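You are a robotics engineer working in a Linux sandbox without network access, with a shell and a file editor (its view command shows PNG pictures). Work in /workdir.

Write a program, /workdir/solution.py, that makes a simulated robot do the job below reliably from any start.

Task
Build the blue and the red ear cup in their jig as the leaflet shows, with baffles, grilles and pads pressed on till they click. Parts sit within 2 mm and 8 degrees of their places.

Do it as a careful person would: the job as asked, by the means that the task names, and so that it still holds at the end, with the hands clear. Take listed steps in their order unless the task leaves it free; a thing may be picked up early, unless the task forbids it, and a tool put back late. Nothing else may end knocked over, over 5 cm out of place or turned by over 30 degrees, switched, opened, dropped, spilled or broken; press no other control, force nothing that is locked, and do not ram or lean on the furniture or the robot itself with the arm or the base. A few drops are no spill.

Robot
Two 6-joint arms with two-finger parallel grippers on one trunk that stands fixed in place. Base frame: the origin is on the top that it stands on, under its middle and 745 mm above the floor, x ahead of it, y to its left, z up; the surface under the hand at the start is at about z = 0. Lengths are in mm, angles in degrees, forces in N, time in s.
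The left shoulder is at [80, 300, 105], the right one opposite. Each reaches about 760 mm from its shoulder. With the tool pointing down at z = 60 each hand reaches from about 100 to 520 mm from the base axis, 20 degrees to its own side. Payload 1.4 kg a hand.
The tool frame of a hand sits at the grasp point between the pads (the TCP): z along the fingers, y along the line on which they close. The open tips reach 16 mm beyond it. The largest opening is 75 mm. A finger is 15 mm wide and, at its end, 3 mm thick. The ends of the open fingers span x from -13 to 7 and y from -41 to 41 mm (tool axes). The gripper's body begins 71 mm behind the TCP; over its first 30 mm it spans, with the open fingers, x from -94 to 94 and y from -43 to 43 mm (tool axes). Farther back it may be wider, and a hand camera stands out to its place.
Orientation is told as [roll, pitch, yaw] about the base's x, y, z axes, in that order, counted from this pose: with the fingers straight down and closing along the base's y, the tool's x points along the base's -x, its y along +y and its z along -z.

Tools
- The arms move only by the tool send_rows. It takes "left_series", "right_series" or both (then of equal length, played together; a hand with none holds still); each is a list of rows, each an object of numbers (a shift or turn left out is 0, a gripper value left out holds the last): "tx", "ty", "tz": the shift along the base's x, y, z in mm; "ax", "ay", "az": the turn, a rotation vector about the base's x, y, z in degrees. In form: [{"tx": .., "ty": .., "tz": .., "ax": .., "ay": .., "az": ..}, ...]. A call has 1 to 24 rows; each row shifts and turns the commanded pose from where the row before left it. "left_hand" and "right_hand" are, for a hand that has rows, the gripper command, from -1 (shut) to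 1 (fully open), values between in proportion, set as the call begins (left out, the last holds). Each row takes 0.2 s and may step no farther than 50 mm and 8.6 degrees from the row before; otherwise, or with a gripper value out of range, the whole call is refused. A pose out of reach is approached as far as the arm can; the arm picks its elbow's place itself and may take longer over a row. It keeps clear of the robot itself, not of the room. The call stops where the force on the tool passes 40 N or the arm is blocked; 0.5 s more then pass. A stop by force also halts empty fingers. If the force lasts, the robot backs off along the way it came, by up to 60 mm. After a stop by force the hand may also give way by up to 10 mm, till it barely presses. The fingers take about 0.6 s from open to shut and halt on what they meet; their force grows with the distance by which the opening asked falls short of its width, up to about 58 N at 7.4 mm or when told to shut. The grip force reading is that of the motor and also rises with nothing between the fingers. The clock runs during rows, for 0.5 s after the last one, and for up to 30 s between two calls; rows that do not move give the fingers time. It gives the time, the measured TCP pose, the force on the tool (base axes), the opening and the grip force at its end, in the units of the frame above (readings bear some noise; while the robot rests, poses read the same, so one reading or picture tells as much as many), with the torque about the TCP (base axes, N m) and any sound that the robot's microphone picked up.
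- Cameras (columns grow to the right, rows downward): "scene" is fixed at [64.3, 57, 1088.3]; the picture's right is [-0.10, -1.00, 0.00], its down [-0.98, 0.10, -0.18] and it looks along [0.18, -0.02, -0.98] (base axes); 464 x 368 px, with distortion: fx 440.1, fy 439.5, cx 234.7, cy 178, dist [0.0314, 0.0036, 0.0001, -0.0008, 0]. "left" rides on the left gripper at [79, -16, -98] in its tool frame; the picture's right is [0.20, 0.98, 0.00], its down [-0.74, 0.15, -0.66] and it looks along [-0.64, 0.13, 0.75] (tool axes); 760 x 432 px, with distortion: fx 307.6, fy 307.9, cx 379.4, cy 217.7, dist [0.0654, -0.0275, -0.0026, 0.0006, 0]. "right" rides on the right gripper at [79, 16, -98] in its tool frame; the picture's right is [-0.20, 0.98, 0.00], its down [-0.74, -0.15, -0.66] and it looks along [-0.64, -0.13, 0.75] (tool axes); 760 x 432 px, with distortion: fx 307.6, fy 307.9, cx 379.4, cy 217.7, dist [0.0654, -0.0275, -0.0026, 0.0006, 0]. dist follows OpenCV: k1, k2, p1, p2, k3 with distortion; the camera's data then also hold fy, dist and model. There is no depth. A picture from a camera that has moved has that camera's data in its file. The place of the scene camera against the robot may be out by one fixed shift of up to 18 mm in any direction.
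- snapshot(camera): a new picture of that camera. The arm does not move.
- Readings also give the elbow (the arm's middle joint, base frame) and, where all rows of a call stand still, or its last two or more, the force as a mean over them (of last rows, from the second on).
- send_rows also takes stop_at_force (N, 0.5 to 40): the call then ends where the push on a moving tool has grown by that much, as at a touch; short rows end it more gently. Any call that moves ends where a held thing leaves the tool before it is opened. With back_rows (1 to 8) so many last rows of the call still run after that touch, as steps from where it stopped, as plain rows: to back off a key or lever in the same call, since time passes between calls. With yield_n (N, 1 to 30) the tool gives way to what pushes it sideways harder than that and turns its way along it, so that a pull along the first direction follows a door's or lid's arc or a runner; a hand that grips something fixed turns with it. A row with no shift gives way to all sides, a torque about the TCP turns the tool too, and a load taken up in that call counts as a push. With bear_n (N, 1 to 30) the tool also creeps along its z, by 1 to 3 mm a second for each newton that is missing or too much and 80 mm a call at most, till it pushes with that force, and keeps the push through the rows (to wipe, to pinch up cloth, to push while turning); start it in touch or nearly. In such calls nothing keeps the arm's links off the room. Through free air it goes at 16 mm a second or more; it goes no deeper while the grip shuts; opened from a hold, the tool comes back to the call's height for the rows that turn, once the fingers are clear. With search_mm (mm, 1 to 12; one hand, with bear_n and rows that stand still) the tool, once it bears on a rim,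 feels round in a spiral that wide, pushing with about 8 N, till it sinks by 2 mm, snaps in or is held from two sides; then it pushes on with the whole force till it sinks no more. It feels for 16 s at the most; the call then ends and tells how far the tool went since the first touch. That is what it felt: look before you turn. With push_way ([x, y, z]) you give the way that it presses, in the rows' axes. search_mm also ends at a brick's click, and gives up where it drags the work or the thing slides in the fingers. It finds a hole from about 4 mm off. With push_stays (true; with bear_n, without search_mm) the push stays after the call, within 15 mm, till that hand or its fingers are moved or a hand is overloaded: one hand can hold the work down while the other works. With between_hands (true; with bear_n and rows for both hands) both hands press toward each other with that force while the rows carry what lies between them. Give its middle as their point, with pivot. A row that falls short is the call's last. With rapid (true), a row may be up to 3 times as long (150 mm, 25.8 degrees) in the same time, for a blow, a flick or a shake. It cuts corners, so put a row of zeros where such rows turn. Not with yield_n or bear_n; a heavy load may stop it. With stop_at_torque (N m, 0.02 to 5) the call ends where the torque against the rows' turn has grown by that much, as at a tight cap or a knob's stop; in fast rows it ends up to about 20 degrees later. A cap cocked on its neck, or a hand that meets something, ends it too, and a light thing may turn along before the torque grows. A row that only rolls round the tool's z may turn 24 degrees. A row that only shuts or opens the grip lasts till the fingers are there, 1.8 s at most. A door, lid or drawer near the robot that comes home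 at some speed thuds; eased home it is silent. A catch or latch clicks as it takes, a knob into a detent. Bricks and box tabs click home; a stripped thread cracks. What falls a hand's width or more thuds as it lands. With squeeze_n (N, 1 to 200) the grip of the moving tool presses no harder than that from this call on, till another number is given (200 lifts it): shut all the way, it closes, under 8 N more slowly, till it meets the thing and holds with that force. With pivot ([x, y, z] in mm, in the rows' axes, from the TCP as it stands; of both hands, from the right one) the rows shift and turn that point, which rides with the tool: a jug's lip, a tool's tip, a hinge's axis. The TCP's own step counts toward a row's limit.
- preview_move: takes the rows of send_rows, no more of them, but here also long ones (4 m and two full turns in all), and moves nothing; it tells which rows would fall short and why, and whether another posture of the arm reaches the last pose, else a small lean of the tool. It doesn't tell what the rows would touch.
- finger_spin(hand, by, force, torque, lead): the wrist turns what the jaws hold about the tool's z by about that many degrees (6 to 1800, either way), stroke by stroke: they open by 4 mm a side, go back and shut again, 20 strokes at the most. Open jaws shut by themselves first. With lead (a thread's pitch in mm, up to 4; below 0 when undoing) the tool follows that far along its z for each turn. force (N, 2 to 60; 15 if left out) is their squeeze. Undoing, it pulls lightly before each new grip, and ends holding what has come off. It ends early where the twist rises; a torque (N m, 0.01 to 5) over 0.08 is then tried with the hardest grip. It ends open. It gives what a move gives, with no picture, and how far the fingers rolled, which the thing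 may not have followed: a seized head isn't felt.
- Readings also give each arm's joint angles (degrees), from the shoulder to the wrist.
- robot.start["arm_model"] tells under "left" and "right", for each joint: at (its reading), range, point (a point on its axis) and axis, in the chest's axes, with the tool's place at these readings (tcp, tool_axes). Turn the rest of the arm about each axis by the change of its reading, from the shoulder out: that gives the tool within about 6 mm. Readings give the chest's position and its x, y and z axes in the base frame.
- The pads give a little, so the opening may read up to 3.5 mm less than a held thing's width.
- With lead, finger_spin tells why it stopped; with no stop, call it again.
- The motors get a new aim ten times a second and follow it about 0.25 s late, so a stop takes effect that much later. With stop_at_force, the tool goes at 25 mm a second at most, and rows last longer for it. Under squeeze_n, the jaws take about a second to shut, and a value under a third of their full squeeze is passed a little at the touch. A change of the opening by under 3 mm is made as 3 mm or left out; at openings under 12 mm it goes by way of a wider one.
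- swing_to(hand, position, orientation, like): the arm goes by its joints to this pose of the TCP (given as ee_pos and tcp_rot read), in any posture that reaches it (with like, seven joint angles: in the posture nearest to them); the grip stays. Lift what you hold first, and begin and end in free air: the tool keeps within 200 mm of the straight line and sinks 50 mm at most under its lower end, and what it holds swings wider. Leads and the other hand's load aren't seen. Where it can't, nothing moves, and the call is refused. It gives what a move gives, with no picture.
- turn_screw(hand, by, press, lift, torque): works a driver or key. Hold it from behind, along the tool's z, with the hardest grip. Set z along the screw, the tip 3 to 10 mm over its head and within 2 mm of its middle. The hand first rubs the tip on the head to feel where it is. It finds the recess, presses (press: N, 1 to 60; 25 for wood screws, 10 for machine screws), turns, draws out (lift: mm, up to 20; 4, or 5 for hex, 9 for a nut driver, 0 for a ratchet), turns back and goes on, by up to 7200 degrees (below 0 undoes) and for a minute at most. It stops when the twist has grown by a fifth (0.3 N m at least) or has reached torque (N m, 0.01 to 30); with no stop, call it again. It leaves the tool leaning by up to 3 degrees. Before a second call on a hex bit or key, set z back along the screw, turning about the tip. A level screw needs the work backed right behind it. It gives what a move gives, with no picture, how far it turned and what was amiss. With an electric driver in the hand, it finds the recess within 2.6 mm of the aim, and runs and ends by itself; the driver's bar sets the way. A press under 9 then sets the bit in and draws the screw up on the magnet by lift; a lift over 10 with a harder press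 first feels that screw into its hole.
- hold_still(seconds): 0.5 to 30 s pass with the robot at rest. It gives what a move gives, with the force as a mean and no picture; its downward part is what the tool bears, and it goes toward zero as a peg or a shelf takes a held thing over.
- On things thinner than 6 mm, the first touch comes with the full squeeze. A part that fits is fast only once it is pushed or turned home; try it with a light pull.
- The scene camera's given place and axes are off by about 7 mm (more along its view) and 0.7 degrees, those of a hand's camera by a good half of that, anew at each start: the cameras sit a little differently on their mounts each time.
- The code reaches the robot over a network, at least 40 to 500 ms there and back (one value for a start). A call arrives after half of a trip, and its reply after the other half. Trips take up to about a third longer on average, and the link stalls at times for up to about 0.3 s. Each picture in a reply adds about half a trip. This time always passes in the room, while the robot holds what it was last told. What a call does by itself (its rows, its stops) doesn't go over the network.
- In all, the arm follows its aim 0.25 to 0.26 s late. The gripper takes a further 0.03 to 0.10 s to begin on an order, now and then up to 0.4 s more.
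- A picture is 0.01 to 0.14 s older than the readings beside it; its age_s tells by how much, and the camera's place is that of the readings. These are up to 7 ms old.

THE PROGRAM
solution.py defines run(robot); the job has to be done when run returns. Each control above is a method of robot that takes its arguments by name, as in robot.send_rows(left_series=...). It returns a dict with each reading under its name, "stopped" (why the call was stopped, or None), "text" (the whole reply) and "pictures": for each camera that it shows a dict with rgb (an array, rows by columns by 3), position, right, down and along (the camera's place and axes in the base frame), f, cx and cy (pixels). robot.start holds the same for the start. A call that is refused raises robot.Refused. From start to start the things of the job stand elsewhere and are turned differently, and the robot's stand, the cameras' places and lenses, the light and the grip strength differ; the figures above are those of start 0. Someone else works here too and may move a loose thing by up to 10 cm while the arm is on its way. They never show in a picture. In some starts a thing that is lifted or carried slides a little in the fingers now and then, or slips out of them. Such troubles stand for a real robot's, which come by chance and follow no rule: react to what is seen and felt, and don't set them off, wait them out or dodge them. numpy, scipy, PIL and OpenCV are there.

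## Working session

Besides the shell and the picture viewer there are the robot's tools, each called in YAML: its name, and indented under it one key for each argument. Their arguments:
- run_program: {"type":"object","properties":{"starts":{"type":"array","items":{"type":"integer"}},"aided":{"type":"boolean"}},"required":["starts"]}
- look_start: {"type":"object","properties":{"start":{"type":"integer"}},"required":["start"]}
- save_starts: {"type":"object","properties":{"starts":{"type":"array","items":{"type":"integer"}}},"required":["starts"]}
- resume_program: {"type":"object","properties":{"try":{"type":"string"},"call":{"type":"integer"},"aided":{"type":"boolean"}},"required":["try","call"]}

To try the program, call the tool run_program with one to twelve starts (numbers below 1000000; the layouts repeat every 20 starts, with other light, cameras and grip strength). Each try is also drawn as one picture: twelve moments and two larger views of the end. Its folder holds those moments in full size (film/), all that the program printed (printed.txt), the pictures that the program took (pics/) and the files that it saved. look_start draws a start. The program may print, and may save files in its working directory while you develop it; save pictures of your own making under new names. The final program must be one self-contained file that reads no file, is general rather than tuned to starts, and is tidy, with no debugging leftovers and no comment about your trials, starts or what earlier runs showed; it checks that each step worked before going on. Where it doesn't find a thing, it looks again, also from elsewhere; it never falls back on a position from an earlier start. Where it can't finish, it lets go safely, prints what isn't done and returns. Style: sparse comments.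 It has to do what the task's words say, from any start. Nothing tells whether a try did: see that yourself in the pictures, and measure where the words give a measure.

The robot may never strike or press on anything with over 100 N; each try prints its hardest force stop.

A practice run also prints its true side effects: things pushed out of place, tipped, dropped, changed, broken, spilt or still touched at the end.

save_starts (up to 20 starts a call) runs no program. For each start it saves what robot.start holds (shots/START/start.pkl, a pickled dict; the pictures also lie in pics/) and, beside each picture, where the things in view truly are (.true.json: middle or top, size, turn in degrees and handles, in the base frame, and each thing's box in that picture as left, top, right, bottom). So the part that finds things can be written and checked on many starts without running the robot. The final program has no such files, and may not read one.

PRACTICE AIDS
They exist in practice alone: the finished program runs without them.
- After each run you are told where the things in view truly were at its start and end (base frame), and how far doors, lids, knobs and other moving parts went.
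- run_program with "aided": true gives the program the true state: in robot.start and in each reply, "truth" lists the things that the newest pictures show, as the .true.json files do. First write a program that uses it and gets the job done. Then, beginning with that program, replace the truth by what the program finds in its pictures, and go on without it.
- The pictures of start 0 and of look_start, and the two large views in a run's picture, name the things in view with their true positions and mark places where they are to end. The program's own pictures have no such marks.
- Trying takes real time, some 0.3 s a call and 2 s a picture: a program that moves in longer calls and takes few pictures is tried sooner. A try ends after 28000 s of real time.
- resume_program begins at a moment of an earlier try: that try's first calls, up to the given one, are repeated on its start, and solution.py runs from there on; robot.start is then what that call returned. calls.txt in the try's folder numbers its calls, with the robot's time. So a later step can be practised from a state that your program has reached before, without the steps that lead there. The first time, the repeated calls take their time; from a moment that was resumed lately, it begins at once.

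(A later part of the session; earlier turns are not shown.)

```bash
cd /workdir; cat src/a_base.py src/b_arm.py
```

```text
"""Builds the blue and the red ear cup in their jig, in the order of the leaflet."""
import heapq
from functools import cached_property

import cv2
import numpy as np
from scipy.ndimage import distance_transform_edt, gaussian_filter1d
from scipy.optimize import lsq_linear
from scipy.spatial.transform import Rotation

X, Y, Z = np.eye(3)


class Trouble(Exception):
    """A step went wrong, but can be tried again."""


def trace(*what):  # DEV
    pass  # DEV


def unit(v):
    return v / (np.linalg.norm(v, axis=-1, keepdims=True) + 1e-12)


def turn(degrees):
    return cv2.Rodrigues(np.radians(np.asarray(degrees, float)))[0]


def turn_of(R):
    return Rotation.from_matrix(R).as_rotvec(degrees=True)


def frame(R=None, p=(0, 0, 0)):
    T = np.eye(4)
    T[:3, 3] = p
    if R is not None:
        T[:3, :3] = R
    return T


def inverse(T):
    return frame(T[:3, :3].T, -T[:3, :3].T @ T[:3, 3])


def apply(T, points):
    return np.asarray(points) @ T[:3, :3].T + T[:3, 3]


def shifted(T, v):
    return frame(T[:3, :3], T[:3, 3] + v)


def nudged(T, step):
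    """T shifted by step[:3] and turned about its own origin by step[3:]."""
    return frame(turn(step[3:]) @ T[:3, :3], T[:3, 3] + step[:3])


def step_between(A, B):
    return np.r_[B[:3, 3] - A[:3, 3], turn_of(B[:3, :3] @ A[:3, :3].T)]


def angle_between(a, b):
    return np.degrees(np.arccos(np.clip(unit(a) @ unit(b), -1, 1)))


def turn_onto(a, b):
    axis = np.cross(a, b)
    return turn(unit(axis if np.linalg.norm(axis) > 1e-9 else X) * angle_between(a, b))


def nearest_rotation(M):
    u, _, v = np.linalg.svd(np.array(M, float))
    return u @ v


def hand_axes(heading, lean=0.0):
    """Fingers down, the camera facing the heading, the tips leaning that way."""
    return turn(Z * heading) @ turn(-Y * lean) @ np.diag([-1.0, 1.0, -1.0])


def ramp(value, low, high):
    return np.clip((value - low) / (high - low), 0, 1)


def ring(radius, z=0.0, count=48):
    a = np.arange(count) * 2 * np.pi / count
    return np.c_[radius * np.cos(a), radius * np.sin(a), np.full(count, float(z))]


def spread(corners, counts, inset=0.08):
    """Points and directions along a chain of straight edges."""
    corners = np.array(corners, float)
    points, ways = [], []
    for a, b, count in zip(corners, corners[1:], counts):
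        t = inset + (1 - 2 * inset) * (np.arange(count) + 0.5) / count
        points.append(a + t[:, None] * (b - a))
        ways.append(np.tile(unit(b - a), (count, 1)))
    return np.vstack(points), np.vstack(ways)


# ---------------------------------------------------------------- arms

JOINTS = [0, 1, 3, 4, 5, 6]
# Degrees by which a motor's aim has to lead its joint, for either way.
FRICTION = np.array([[-0.42, -1.25, -0.95, -0.6, -0.62, -0.6], [0.38, 0.8, 0.8, 0.65, 0.58, 0.6]])
BREAKAWAY = 1.5  # the most that the shoulder needs to start downward
SCATTER = np.array([0.12, 0.2, 0.2, 0.12, 0.12, 0.15])
TAP_YIELD = np.array([0.26, 0.56, 0.47, 0.33, 0.34, 0.33])
TAP_LIMIT = np.array([3.2, 3.2, 3.2, 4, 4, 4])
# A link lags behind its motor by the backlash, and by a share of the motor's lead.
BACKLASH = np.array([0.075, 0.01, 0.025, 0.025, 0.02, 0.01])
FLEX = np.array([0.35, 0.066, 0.03, 0.063, 0.09, 0.13])
LAG = BACKLASH + FLEX * np.ptp(FRICTION, axis=0) / 2
STIFFNESS = np.array([1.05, 1.05, 1.05, 0.13, 0.13, 0.13])  # N m for each degree of lead
FULL_GAP = 75.0
TIP = 16.0
# Spread of an arm's unknown errors: joint zeros, lag, sag, tool and foot (shift, turn).
ERROR_SPREAD = np.r_[0.6, 0.7, 0.7, 4, 2, 2.5, [0.3] * 6, [0.25] * 4,
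                     0.7, 0.7, 1.2, [0.3] * 3, [25.0] * 3, 0.25, 0.9]
SAG = np.array([0.3, 0.35, 0.95, 0.8])  # degrees that the shoulder, elbow and wrist joints give under their load


def row_of(step):
    return dict(zip(("tx", "ty", "tz", "ax", "ay", "az"), map(float, step)))


class Arm:
    """One arm: its readings, its true pose as calibrated, and moves that allow for its friction."""

    def __init__(self, robot, side):
        self.robot, self.side = robot, side
        self.sign = 1 if side == "left" else -1
        start = robot.start
        model = start["arm_model"][side]
        chest = np.array(start["chest position"]) * Z
        self.zero = np.array(model["at"])[JOINTS]
        self.limits = np.array(model["range"])[JOINTS].T
        self.pivots = np.array(model["point"])[JOINTS] + chest
        self.axes = unit(np.array(model["axis"])[JOINTS])
        self.rest = frame(nearest_rotation(np.array(model["tool_axes"]).T), model["tcp"] + chest)
        self.foot = self.pivots[0] * [1, 1, 0]
        self.given_mount = inverse(self.rest) @ camera_frame(start["pictures"][side])
        self.mount = self.given_mount.copy()
        self.errors = np.zeros(len(ERROR_SPREAD))
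        self.gains = np.ones(3, np.float32)
        self.local = np.eye(4)
        self.lead = FRICTION.copy()
        self.slack = np.zeros(6)
        self.angles = self.zero.copy()
        self.read(start)
        self.aim = self.angles.copy()
        self.commanded, self.unsure = self.chain(self.aim)[0], False
        self.held = self.in_hand = self.width = self.parked = None
        self.snaps, self.calibrated = 0, False

    def chain(self, angles):
        """The tool's pose, its change per degree of each joint, and the joints' places."""
        R, t = np.eye(3), np.zeros(3)
        axes, pivots = np.empty((6, 3)), np.empty((6, 3))
        for i in range(6):
            axes[i], pivots[i] = R @ self.axes[i], R @ self.pivots[i] + t
            R = R @ turn(self.axes[i] * (angles[i] - self.zero[i]))
            t = pivots[i] - R @ self.pivots[i]
        T = frame(R, t) @ self.rest
        return T, np.vstack([np.radians(np.cross(axes, T[:3, 3] - pivots)).T, axes.T]), pivots

    def modelled(self, angles, lag, errors):
        T, J, pivots = self.chain(angles)
        reach = [np.linalg.norm((p - self.foot)[:2]) for p in (pivots[1], pivots[2], pivots[4])]
        links = angles + errors[:6] - lag * (1 + errors[6:12])
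        wrist = np.sum(J[3:].T * np.cross(Z, apply(T, [-40, 0, -120]) - pivots), 1)[3:5] / 100
        links[1:5] += (SAG + errors[12:16]) * np.r_[(reach[1] + 2 * reach[2]) / 800 - 1, (reach[2] - reach[1]) / 300 - 1, wrist]
        T = self.chain(links)[0] @ nudged(np.eye(4), errors[16:22])
        return nudged(frame(p=self.foot), np.r_[errors[22:], 0]) @ shifted(T, -self.foot)

    def pose_at(self, angles, lag=0.0):
        return self.local @ self.modelled(angles, lag, self.errors)

    @property
    def lag(self):
        lead = self.aim - self.ease()
        return BACKLASH * self.slack + FLEX * np.r_[np.clip(lead[0], -0.5, 0.5), lead[1:]]

    @property
    def pose(self):
        return self.pose_at(self.angles, self.lag)

    @property
    def heading(self):
        return np.degrees(np.arctan2(-self.pose[0, 1], self.pose[1, 1]))

    def distance_to(self, place):
        return np.linalg.norm((place - self.foot)[:2])

    def solve(self, target, angles):
        """Joint angles for a true pose, and their distance from the joints' ends (below 0: out of reach)."""
        weight, angles = np.r_[1, 1, 1, 3, 3, 3], angles.copy()
        for _ in range(25):
            miss = step_between(self.pose_at(angles), target) * weight
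            if np.abs(miss).max() < 0.03:
                return angles, min((angles - self.limits[0]).min(), (self.limits[1] - angles).min())
            J = self.chain(angles)[1] * weight[:, None]
            change = np.linalg.solve(J.T @ J + 0.01 * np.eye(6), J.T @ miss)
            angles += change * min(1, 30 / np.abs(change).max())
        return angles, -99.0

    def nearest(self, target, angles):
        """Joint angles that come nearest to a pose; at the joints' ends the tool leans rather than strays."""
        weight, angles = np.r_[1, 1, 1, 0.7, 0.7, 0.7], self.within_limits(angles, 1.3)
        for _ in range(12):
            miss = step_between(self.pose_at(angles), target) * weight
            J = np.vstack([self.chain(angles)[1] * weight[:, None], 0.1 * np.eye(6)])
            change = lsq_linear(J, np.r_[miss, np.zeros(6)], self.limits + [[1.2], [-1.2]] - angles, "bvls").x
            angles = angles + change * min(1, 15 / (np.abs(change).max() + 1e-9))
            if np.abs(change).max() < 0.01:
                break
        return angles

    def follow(self, angles):
        self.slack = np.clip(self.slack + (angles - self.angles) / BACKLASH, -1, 1)
        self.angles = angles

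    def refine(self, angles, seen, weight):
        """Joint angles that agree with both the given ones and a pose of the tool."""
        T, J, _ = self.chain(angles)
        J = J * weight[:, None]
        return angles + np.linalg.solve(J.T @ J + np.eye(6), J.T @ (step_between(T, seen) * weight))

    def read(self, reply, path=()):
        side, self.reply = self.side, reply
        R = Rotation.from_euler("xyz", reply[side + "_tcp_rot"], degrees=True).as_matrix() @ hand_axes(0)
        angles = self.refine(np.array(reply[side + "_joint angles"])[JOINTS],
                             frame(R, reply[side + "_ee_pos"]), np.r_[1, 1, 1, 0.7, 0.7, 0.7])
        for via in path:
            self.follow(np.where(np.abs(via - angles) > 0.7, via, self.angles))
        self.follow(angles)
        self.gap = reply[side + "_finger_gap"]
        self.force = np.array(reply[side + "_contact_force"])
        self.moment = np.array(reply[side + "_moment"])

    def rows_to(self, aims):
        """Rows that lead the commanded pose through these aims; the robot counts shifts in tenths of a millimetre."""
        rows = []
        for aim in aims:
            following = self.chain(aim)[0]
            step = step_between(self.commanded, following)
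            for left in range(int(max(np.linalg.norm(step[:3]) / 49, np.linalg.norm(step[3:]) / 8.5)) + 1, 0, -1):
                step = step_between(self.commanded, following) / left
                step = np.r_[step[:3].round(1), step[3:].round(2)]
                self.commanded = nudged(self.commanded, step)
                rows.append(row_of(step))
        return rows

    def listen(self, reply):
        self.snaps += any(line.startswith("heard") and ("snap" in line or "click" in line) for line in reply["text"].splitlines())
        return reply

    def within_limits(self, angles, margin=0.3):
        return np.clip(angles, self.limits[0] + margin, self.limits[1] - margin)

    def send(self, aims, path=(), gap=None, **options):
        """Commands these motor aims, one row each; tells why they were not reached, if so."""
        if gap is not None:
            options[self.side + "_hand"] = float(np.clip(2 * gap / FULL_GAP - 1, -1, 1))
        before = self.angles  # DEV
        aims = self.within_limits(np.array(aims))
        rows, upset = self.rows_to(aims), None
        while rows and not upset:
            reply = self.robot.send_rows(**{self.side + "_series": rows[:24]}, **options)
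            rows, upset = rows[24:], reply["stopped"] or ("out of reach" if "out of reach" in reply["text"] else None)
            self.listen(reply)
        self.read(reply, () if upset else path)
        self.aim = aims[-1]
        trace("send", self, aims, before, reply, options)  # DEV
        if upset:
            self.aim, self.commanded, self.unsure = self.angles.copy(), self.chain(self.angles)[0], True
            if not reply["stopped"]:
                self.regain()
        return upset

    def regain(self):
        """Makes the commanded pose known again after the arm fell short of it."""
        side, reply, here = self.side, self.reply, self.chain(self.angles)[0]
        outward = unit((here[:3, 3] - self.foot) * [1, 1, 0])
        for shift in (0 * Z, 4 * Z, 8 * Z + 4 * outward, 8 * Z - 4 * outward, 30 * Z):
            try:
                swung = self.robot.swing_to(hand=side, position=list(map(float, reply[side + "_ee_pos"] + shift)),
                                            orientation=reply[side + "_tcp_rot"], like=reply[side + "_joint angles"])
            except self.robot.Refused:
                continue
            self.aim, self.commanded, self.unsure = self.angles, shifted(here, shift), False
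            for _ in range(3):
                self.aim = self.refine(self.aim, self.commanded, np.full(6, 10.0))
            self.read(swung)
            trace("regained", side, shift, (self.aim - self.angles).round(2))  # DEV
            return

    def aims_for(self, path, care=0.0):
        """Motor aims that lead each joint by its friction, so that it comes to rest on the path."""
        aims, last = [], self.angles
        way = np.zeros(6)
        for angles in path:
            way = np.where(np.abs(angles - last) > 0.02, np.sign(angles - last), way)
            lead = np.where(way > 0, self.lead[1], np.where(way < 0, self.lead[0], self.lead.mean(0)))
            aims.append(self.within_limits(angles + lead + way * (LAG - care * SCATTER)))
            last = angles
        return aims, way

    def learn(self, before, way):
        lead = self.aim - self.angles
        for j in np.flatnonzero(way):
            k = int(way[j] > 0)
            if (self.angles[j] - before[j]) * way[j] > 0.15 or (lead[j] - self.lead[k, j]) * way[j] > 0:
                self.lead[k, j] += 0.5 * (np.clip(lead[j], FRICTION[k, j] - 0.55, FRICTION[k, j] + 0.55) - self.lead[k, j])

    def run(self, path, gap=None, rest=0, care=0.0):
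        """Follows a path of joint angles."""
        for i in range(0, len(path), 14):
            part = path[i:i + 14]
            aims, way = self.aims_for(part, care)
            aims += aims[-1:] * (rest if i + 14 >= len(path) else 0)
            before = self.angles if len(part) < 3 else part[-3]
            upset = self.send(aims, part, gap)
            if not upset:
                self.learn(before, way)
            elif upset != "out of reach" or np.abs(self.angles - part[-1]).max() > 4:
                raise Trouble("the %s arm was stopped (%s)" % (self.side, upset))

    def sweep(self, start, end):
        """Joint angles along an even turn of all joints."""
        fine = [self.chain(start + (end - start) * t)[0] for t in np.linspace(0, 1, 7)]
        steps = np.array([step_between(a, b) for a, b in zip(fine, fine[1:])])
        count = int(6 * max(np.linalg.norm(steps[:, :3], axis=1).max() / 38,
                            np.linalg.norm(steps[:, 3:], axis=1).max() / 7.3)) + 1
        return [start + (end - start) * (i + 1) / count for i in range(count)]

    def allowed(self, aims):
        """Whether the robot would follow these aims without meeting itself."""
        poses = [self.chain(a)[0] for a in [self.aim] + aims[::-(len(aims) // 23 + 1)][::-1]]
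        rows = [row_of(step_between(a, b)) for a, b in zip(poses, poses[1:])]
        return "every row is in reach" in self.robot.preview_move(**{self.side + "_series": rows})["text"]

    def move(self, target, pace=30.0, **options):
        """Takes the tool along a straight line."""
        begin, path = self.pose_at(self.angles), [self.angles]
        step = step_between(begin, target)
        count = int(max(np.linalg.norm(step[:3]) / pace, np.linalg.norm(step[3:]) / 6)) + 1
        for i in range(count):
            path.append(self.nearest(nudged(begin, step * (i + 1) / count), path[-1]))
        self.run(path[1:], **options)

    def ease(self):
        """The motor aims at which no joint is inclined to creep."""
        return self.angles + FRICTION.mean(0)

    def tap(self, change, boost=0.0):
        """Turns joints by small angles with a short pulse, which is surer than a step against friction."""
        way = np.sign(change)
        wanted = np.abs(change) + (1 - self.slack * way) * BACKLASH
        pulse = way * np.minimum(np.ptp(FRICTION, axis=0) / 2 + 0.15 + wanted / TAP_YIELD + boost, TAP_LIMIT)
        self.send([self.ease() + pulse, self.ease() + 0.5 * change])

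    def settle(self, target, point=TIP * Z, across=0.5, along=0.7, tilt=1.5, tries=9):
        """Edges on till a point of the tool is where the target puts it; the wrist does the finest part."""
        tolerance = np.r_[across, across, along, tilt, tilt, 2 * tilt]
        offset, boost = frame(p=point), np.zeros(6)
        for attempt in range(tries + 1):
            now = self.pose @ offset
            miss = step_between(now, target @ offset) / tolerance
            worst = max(np.hypot(*miss[:2]), abs(miss[2]), np.hypot(*miss[3:5]), abs(miss[5]))
            if worst < 1 + 0.06 * attempt or attempt == tries:
                break
            J = self.chain(self.angles)[1]
            J[:3] += np.radians(np.cross(J[3:].T, now[:3, :3] @ point)).T
            J /= tolerance[:, None]
            options = []
            for bits in range(1, 64):
                used = [j for j in range(6) if bits >> j & 1]
                change = np.zeros(6)
                change[used] = np.linalg.lstsq(J[:, used], miss, rcond=None)[0]
                scatter = (0.04 + 0.2 * np.abs(change[used]))
                options.append((np.sum((J @ change - miss) ** 2) + np.sum((J[:, used] * scatter) ** 2), bits, change))
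            change, before = 0.85 * min(options)[2], self.angles
            boost = np.where(boost * change > 0, boost, 0)
            self.tap(change, np.abs(boost))
            stuck = (self.angles - before) * np.sign(change) < 0.3 * np.abs(change)
            boost = np.where(stuck, boost + 0.3 * np.sign(change), 0)
        trace("settle", self.side, attempt, (miss * tolerance).round(2))  # DEV
        return worst

    def dip(self):
        """Lowers the hand by the shoulder alone, or leans lightly on what is in the way; tells how far it sank."""
        aims, before = np.tile(self.ease(), (5, 1)), self.pose[2, 3]
        lever = -np.degrees(self.chain(self.angles)[1][2, 1]) / 1000
        lead = BREAKAWAY + 2.5 * lever / STIFFNESS[1]
        aims[:, 1] = self.angles[1] + np.r_[np.linspace(FRICTION[1, 1], lead, 4), lead]
        self.send(aims)
        return before - self.pose[2, 3]

    def sink(self, depth):
        """Lowers the hand till it rests on something, which should be within about this depth; False if it never does."""
        for _ in range(6):
            sunk = self.dip()
            trace("dipped", round(sunk, 2), self.force)  # DEV
            depth -= sunk
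            if sunk < 0.5 or depth < -6:
                break
        return sunk < 0.5

    def bear(self, force, point=TIP * Z, rows=4):
        """Pushes straight down at a point of the tool, with about this force beyond the joints' friction."""
        T, J, _ = self.chain(self.angles)
        torque = -force * np.degrees(J[2] + np.radians(np.cross(J[3:].T, T[:3, :3] @ point))[:, 2]) / 1000
        lead = torque / STIFFNESS
        aim = self.ease() + lead + np.clip(lead, -1, 1) * np.ptp(FRICTION, axis=0) / 2
        self.send([self.aim + (aim - self.aim) * min(i / rows, 1) for i in range(1, rows + 3)])

    def drift(self, point):
        """How a point moves for each millimetre of a dip."""
        T, J, _ = self.chain(self.angles)
        way = J[:3, 1] + np.radians(np.cross(J[3:, 1], point - self.pose[:3, 3]))
        return way / -way[2]

    def fingers(self, gap, rest=3, **options):
        """Opens or shuts the hand, the joints at ease where they stand."""
        self.send([self.ease()] * rest, gap=gap, **options)

    def look(self):
        data = self.listen(self.robot.snapshot(camera=self.side))["pictures"][self.side]
        self.follow(self.refine(self.angles, camera_frame(data) @ inverse(self.given_mount), np.r_[0.5, 0.5, 0.5, 1, 1, 1]))
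        picture = Picture(data, self)
        trace("picture", picture, data)  # DEV
        return picture
```

```bash
cd /workdir; cat src/c_pic.py src/d_jig.py
```

```text
# ---------------------------------------------------------------- pictures

# A finger's outline as it shows, in the tool's frame, y counted outward from its pad.
FINGER = np.array([[6.1, 20.6, -45.3], [6, 7.6, -13.8], [6, 2.8, 13.7], [6, 0.2, 13.7], [-6.5, -0.2, 13.7],
                   [-46.7, 1.8, -32.3]])
FINGER_ROOT = np.array([[6.1, 24, -60.3], [6.1, 2, -60.3], [-30, 24, -60.3], [-70, 3, -52.3], [-46.7, 12, -32.3],
                        [-6.5, 2.8, 13.7]])


def camera_frame(data):
    return frame(nearest_rotation(np.array([data["right"], data["down"], data["along"]]).T), data["position"])


def finger_points(shape, gap, side):
    return (shape + Y * (gap if gap > 0.5 else -2.2) / 2) * [1, side, 1]


class Picture:
    """A hand camera's picture with the arm's state when it was taken."""

    def __init__(self, data, arm):
        self.arm, self.raw = arm, np.ascontiguousarray(data["rgb"])
        self.focus, self.centre = np.array([data["f"], data["fy"]]), np.array([data["cx"], data["cy"]])
        self.lens = np.array(data["dist"], float)
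        self.angles, self.lag, self.gap = arm.angles.copy(), arm.lag, arm.gap
        self.jig_view = None
        self.update()

    def update(self):
        self.tool = self.arm.pose_at(self.angles, self.lag)
        self.pose = self.tool @ self.arm.mount
        self.free = self.free_of_hand()

    def pixels(self, seen):
        """Pixels of points given in the camera's frame."""
        depth = np.maximum(seen[..., 2], 1e-3)
        x, y = seen[..., 0] / depth, seen[..., 1] / depth
        r = np.minimum(x * x + y * y, 2.6)
        k1, k2, p1, p2, k3 = self.lens
        g = 1 + r * (k1 + r * (k2 + r * k3))
        bent = np.stack([x * g + 2 * p1 * x * y + p2 * (r + 2 * x * x),
                         y * g + p1 * (r + 2 * y * y) + 2 * p2 * x * y], -1)
        return np.clip(bent * self.focus + self.centre, -9000, 9000)

    def project(self, points):
        return self.pixels((points - self.pose[:3, 3]) @ self.pose[:3, :3])

    def scale_at(self, point):
        """Pixels per millimetre."""
        return self.focus[0] / max((point - self.pose[:3, 3]) @ self.pose[:3, 2], 30)

    def on_level(self, pixels, z):
        K = np.array([[self.focus[0], 0, self.centre[0]], [0, self.focus[1], self.centre[1]], [0, 0, 1]])
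        flat = cv2.undistortPoints(np.array(pixels, float).reshape(-1, 1, 2), K, self.lens)[:, 0]
        rays = np.c_[flat, np.ones(len(flat))] @ self.pose[:3, :3].T
        return self.pose[:3, 3] + rays * ((z - self.pose[2, 3]) / np.minimum(rays[:, 2], -1e-3))[:, None]

    def free_of_hand(self):
        mask = np.ones(self.raw.shape[:2], np.uint8)
        to_camera = inverse(self.arm.mount)
        for side in (1, -1):
            corners = finger_points(np.vstack([FINGER, FINGER_ROOT]), self.gap, side)
            for piece in (corners[[1, 2, 3, 4, 5, 11]], corners[[0, 1, 3, 5, 6, 7, 8, 9]]):
                outline = cv2.convexHull(np.int32(self.pixels(apply(to_camera, piece)) * 8))
                cv2.fillConvexPoly(mask, outline, 0, cv2.LINE_8, 3)
        mask[-90:, 60:-60] = 0
        mask[:2] = mask[-2:] = mask[:, :2] = mask[:, -2:] = 0
        return cv2.erode(mask, np.ones((5, 5), np.uint8))

    def sample(self, image, pixels, how=cv2.INTER_LINEAR):
        flat = np.float32(pixels).reshape(-1, 2)
        padded = np.zeros((-(-max(len(flat), 1) // 256) * 256, 2), np.float32)
        padded[:len(flat)] = flat
        values = cv2.remap(image, padded.reshape(-1, 256, 2), None, how)
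        return values.reshape((-1,) + image.shape[2:])[:len(flat)].reshape(pixels.shape[:-1] + image.shape[2:])

    def colours(self, pixels):
        return self.sample(self.raw, pixels) * self.arm.gains

    def roughness(self):
        grey = cv2.GaussianBlur(np.float32(self.raw).mean(-1), (0, 0), 0.8)
        return ramp(np.hypot(*np.gradient(grey)) / (grey + 20), 0.01, 0.05)

    @cached_property
    def unspeckled(self):
        """The picture with small dark spots filled in; thin dark lines stay."""
        strokes = [cv2.line(np.zeros((19, 19), np.uint8), (9 - x, 9 - y), (9 + x, 9 + y), 1)
                   for x, y, _ in np.rint(ring(9, 0, 16)[:8]).astype(int).tolist()]
        return np.min([cv2.morphologyEx(self.raw, cv2.MORPH_CLOSE, stroke) for stroke in strokes], 0)

    def shows(self, pixels):
        return self.sample(self.free, pixels, cv2.INTER_NEAREST) > 0

    def across_edges(self, pixels, normals, reach, perforated=False):
        """Colours along short lines across edges, with their rates of change."""
        steps = np.arange(-reach - 2.5, reach + 2.51, 0.5)
        line = pixels[:, None] + steps[:, None] * normals[:, None]
        along = normals[:, None, ::-1] * [0.8, -0.8]
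        image = self.unspeckled if perforated else self.raw
        colour = sum(np.float32(self.sample(image, line + k * along, cv2.INTER_CUBIC)) for k in (-1, 0, 1))
        colour *= self.arm.gains / 3
        return steps, colour, gaussian_filter1d(colour, 1.3, axis=1, order=1) * 2


def best_edges(steps, strength, trust=1.0):
    """Offset and strength of the best edge on each line."""
    reach = steps[-1] - 2.5
    inner = strength[:, 1:-1]
    peaks = np.zeros_like(strength)
    peaks[:, 1:-1] = inner * ((inner >= strength[:, :-2]) & (inner >= strength[:, 2:]))
    peaks = np.maximum(peaks, 0) * trust * (np.abs(steps) <= reach)
    k = np.clip(np.argmax(np.sqrt(peaks) * np.exp(-0.35 * (steps / reach) ** 2), 1), 1, len(steps) - 2)
    rows = np.arange(len(k))
    a, b, c = strength[rows, k - 1], strength[rows, k], strength[rows, k + 1]
    return steps[k] + np.clip(0.25 * (a - c) / np.minimum(a - 2 * b + c, -1e-6), -0.5, 0.5), peaks[rows, k]


def edge_normals(project, points, ways, inward):
    """Pixels of edge points, and the unit normals there that point to the inner side."""
    pixels = project(points)
    normals = unit(project(points + 0.1 * ways) - pixels)[:, ::-1] * [-1, 1]
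    side = np.sign(np.sum((project(points + 0.1 * inward) - pixels) * normals, 1))
    return pixels, normals * side[:, None]


def fit_pose(pose, misses, scale, prior, spread_of_prior):
    """Robust least squares on misses(pose), in pixels; gives the pose and its information matrix."""
    stiffness = np.diag(1 / np.asarray(spread_of_prior, float) ** 2) if np.ndim(spread_of_prior) == 1 else spread_of_prior
    for _ in range(3):
        miss = misses(pose)
        J = np.array([(misses(nudged(pose, 0.02 * e)) - miss) / 0.02 for e in np.eye(6)]).T
        weight = 1 / (1 + (miss / scale) ** 2) ** 2 / (2 * scale) ** 2
        information = J.T @ (J * weight[:, None])
        pose = nudged(pose, np.linalg.solve(information + stiffness,
                                            stiffness @ step_between(pose, prior) - J.T @ (weight * miss)))
    return pose, information


def find_camera_mount(arm, pictures):
    """Fits the camera's place on the hand to the outline of the open fingers."""
    mean = Picture.__new__(Picture)
    mean.__dict__.update(pictures[0].__dict__, raw=np.mean([np.float32(p.raw) for p in pictures], 0))
    points, ways, inward = [], [], []
    for side in (1, -1):
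        corners = finger_points(FINGER, np.median([p.gap for p in pictures]), side)
        p, w = spread(corners, (16, 12, 3, 5, 24), 0.15)
        points.append(p), ways.append(w), inward.append(corners[[1, 3, 5]].mean(0) - p)
    points, ways, inward = np.vstack(points), np.vstack(ways), np.vstack(inward)
    tool = given = inverse(arm.given_mount)
    for reach in (32, 20, 10, 5, 3, 2, 2):
        pixels, normals = edge_normals(lambda p: mean.pixels(apply(tool, p)), points, ways, inward)
        steps, colour, change = mean.across_edges(pixels, normals, reach)
        offset, strength = best_edges(steps, -change[..., 1] / (colour[..., 1] + 15))
        good = strength > 0.03
        found = pixels + offset[:, None] * normals
        tool, _ = fit_pose(tool, lambda T: np.sum((mean.pixels(apply(T, points)) - found) * normals, 1)[good],
                           reach / 3, given, [8, 8, 8, 0.25, 0.25, 0.25])
    trace("mount", arm.side, (inverse(tool) - arm.given_mount)[:3, 3].round(1), np.mean(good & (np.abs(offset) < 1)).round(2))  # DEV
    if np.mean(good & (np.abs(offset) < 1)) < 0.6:
        raise Trouble("the %s fingers were not made out" % arm.side)
    arm.mount = inverse(tool)


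# ---------------------------------------------------------------- the jig

JIG_TOP = 8.0
JIG_HALF = np.array([49.4, 104.2])
NEST_Y = {"blue": 52.0, "red": -52.0}
NEST_OUTER, NEST_INNER, NEST_HEIGHT = 32.0, 27.7, 6.5
LABEL_X, LABEL_HALF = (-47.3, -34.1), 17.0


def jig_edges():
    """Points, directions and kinds (0 plate, 1 label, 2 and 3 a nest's outer and inner rim) of the jig's edges."""
    x, y = JIG_HALF
    pieces = [spread([(x, y, 0), (-x, y, 0), (-x, -y, 0), (x, -y, 0), (x, y, 0)], (20, 40, 20, 40), 0.04) + (0,)]
    for middle in NEST_Y.values():
        (near, far), low, high = LABEL_X, middle - LABEL_HALF, middle + LABEL_HALF
        pieces.append(spread([(near, low, 0), (far, low, 0), (far, high, 0), (near, high, 0)], (4, 10, 4), 0.15) + (1,))
        for kind, radius, way in ((2, NEST_OUTER, 1), (3, NEST_INNER, -1)):
            pieces.append((ring(radius, NEST_HEIGHT) + middle * Y, way * np.cross(Z, ring(1)), kind))
    return (np.vstack([p[0] for p in pieces]), np.vstack([p[1] for p in pieces]),
            np.concatenate([np.full(len(p[0]), p[2]) for p in pieces]))


JIG_EDGES = jig_edges()


def spot_jig(picture):
    """A first guess at the jig's pose: a pale plate with a blue and a red label, on the green top."""
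    cell = 3.0
    xs, ys = np.arange(60, 560, cell), np.arange(-400, 400, cell)
    pixels = picture.project(np.stack(np.broadcast_arrays(xs[:, None], ys, JIG_TOP), -1))
    colour, shown = picture.colours(pixels) + 4, picture.shows(pixels)
    r, g, b = np.moveaxis(colour / colour.sum(-1, keepdims=True), -1, 0)
    layers = [np.float32(layer * shown) for layer in (
        (np.ptp([r, g, b], axis=0) < 0.09) & (colour.mean(-1) > 75), g - r > 0.12, b - r > 0.22, r - g > 0.25)]
    layers[1] *= g > b
    layers[2] *= b > g
    u, v = np.meshgrid(np.arange(-26, 27) * cell, np.arange(-44, 45) * cell, indexing="ij")
    best = (0, None)
    for yaw in range(-15, 16, 3):
        x, y = apply(frame(turn(-Z * yaw)), np.stack([u, v, 0 * u], -1)).transpose(2, 0, 1)[:2]
        outside = np.maximum(np.abs(x) - JIG_HALF[0], np.abs(y) - JIG_HALF[1])
        labels = [(np.abs(x - np.mean(LABEL_X)) < 9) & (np.abs(y - middle) < 20) for middle in NEST_Y.values()]
        masks = [outside < 0, (outside > 0) & (outside < 20)] + labels
        score = 1
        for layer, mask in zip(layers, masks):
            score = score * (0.1 + cv2.filter2D(layer, -1, np.float32(mask / mask.sum()), borderType=cv2.BORDER_CONSTANT))
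        i, j = np.unravel_index(np.argmax(score), score.shape)
        if score[i, j] > best[0]:
            best = (score[i, j], frame(turn(Z * yaw), (xs[i], ys[j], JIG_TOP)))
    return best


def fit_jig(picture, guess, reaches, leeway, hidden=None):
    """The jig's pose as this picture sees it, its information matrix, and how many edge points agree."""
    points, ways, kinds = JIG_EDGES
    pose = guess
    for reach in reaches:
        pixels, normals = edge_normals(lambda p: picture.project(apply(pose, p)), points, ways, np.cross(Z, ways))
        steps, colour, change = picture.across_edges(pixels, normals, reach)
        kind = kinds[:, None]
        strength = np.where(kind == 0, change[..., ::2].mean(-1), np.where(kind == 1, -change[..., 1], change.mean(-1)))
        outer, inner = np.roll(colour, 5, 1), np.roll(colour, -5, 1)
        pale = np.where(kind == 1, outer.min(-1) / (outer.max(-1) + 1), inner.min(-1) / (inner.max(-1) + 1))
        green = ramp((outer[..., 1] - outer[..., 0]) / (outer.sum(-1) + 10), 0.0, 0.06)
        offset, strength = best_edges(steps, strength, ramp(pale, 0.55, 0.75) * np.where(kind == 0, 0.3 + 0.7 * green, 1))
        found = pixels + offset[:, None] * normals
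        shown = picture.shows(pixels) & picture.shows(found) & ((kinds < 2) | (reach < 6))
        if hidden is not None:
            shown &= ~hidden(apply(pose, points))
        good = shown & (strength > 4)
        if good.sum() < 30:
            return guess, np.zeros((6, 6)), 0, 0.0

        def misses(T):
            return np.sum((picture.project(apply(T, points[good])) - found[good]) * normals[good], 1)

        pose, information = fit_pose(pose, misses, max(reach / 3, 0.6), guess, leeway)
    agreeing = int(np.sum(np.abs(misses(pose)) < 0.6))
    return pose, information, agreeing, agreeing / shown.sum()


def balance_colours(arm, pictures, jig):
    """Scales the camera's colours so that the jig's plate looks a light grey."""
    plate = apply(jig, np.stack(np.broadcast_arrays(np.arange(-30, 46, 5.0)[:, None], np.arange(-100, 101, 5), 0), -1))
    seen = []
    for picture in pictures:
        pixels = picture.project(plate)
        seen.append(picture.sample(picture.raw, pixels)[picture.shows(pixels)] + 1.0)
    seen = np.vstack(seen)
    clear = seen[seen.max(1) < 250]
    arm.gains = np.float32(190 / np.median(seen[:, 1]) / np.median(clear / clear[:, 1:2], 0))


def calibrate(arms, pictures, jig):
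    """Fits the arms' errors and the jig's place to all views of the jig; gives the jig's pose."""
    count = len(ERROR_SPREAD)
    views = [p for p in pictures if p.jig_view is not None]
    stiffness = np.diag(np.r_[np.tile(1 / ERROR_SPREAD ** 2, len(arms)), 1e-6, 1e-6, 1e-4])
    for _ in range(4):
        A = stiffness.copy()
        b = -stiffness @ np.concatenate([arm.errors for arm in arms] + [np.zeros(3)])
        for i, arm in enumerate(arms):
            # The readings are within a few millimetres where the arm starts.
            drift = [(arm.modelled(arm.zero, 0, arm.errors + 0.02 * e) - arm.rest)[:3, 3] for e in np.eye(count + 1, count)]
            J, own = (drift[:-1] - drift[-1]).T / 0.02, slice(count * i, count * (i + 1))
            A[own, own] += J.T @ J / 9
            b[own] -= J.T @ drift[-1] / 9
        for picture in views:
            arm, (seen, information) = picture.arm, picture.jig_view

            def misses(errors):
                return step_between(jig, arm.modelled(picture.angles, picture.lag, errors) @ arm.mount @ seen)

            miss = misses(arm.errors)
            J = np.zeros((6, len(b)))
            first = count * arms.index(arm)
            J[:, first:first + count] = np.array([misses(arm.errors + 0.02 * e) - miss for e in np.eye(count)]).T / 0.02
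            J[[0, 1, 5], [-3, -2, -1]] = -1
            weight = np.linalg.inv(np.linalg.inv(information + 1e-4 * np.eye(6)) + np.diag([0.1] * 3 + [0.01] * 3))
            weight /= max(1, np.sqrt(miss @ weight @ miss) / 4)
            A += J.T @ weight @ J
            b -= J.T @ weight @ miss
        change = np.linalg.solve(A, b)
        for i, arm in enumerate(arms):
            arm.errors = arm.errors + change[count * i:count * (i + 1)]
        jig = nudged(jig, np.r_[change[-3:-1], 0, 0, 0, change[-1]])
    for picture in pictures:
        picture.update()
    return jig
```

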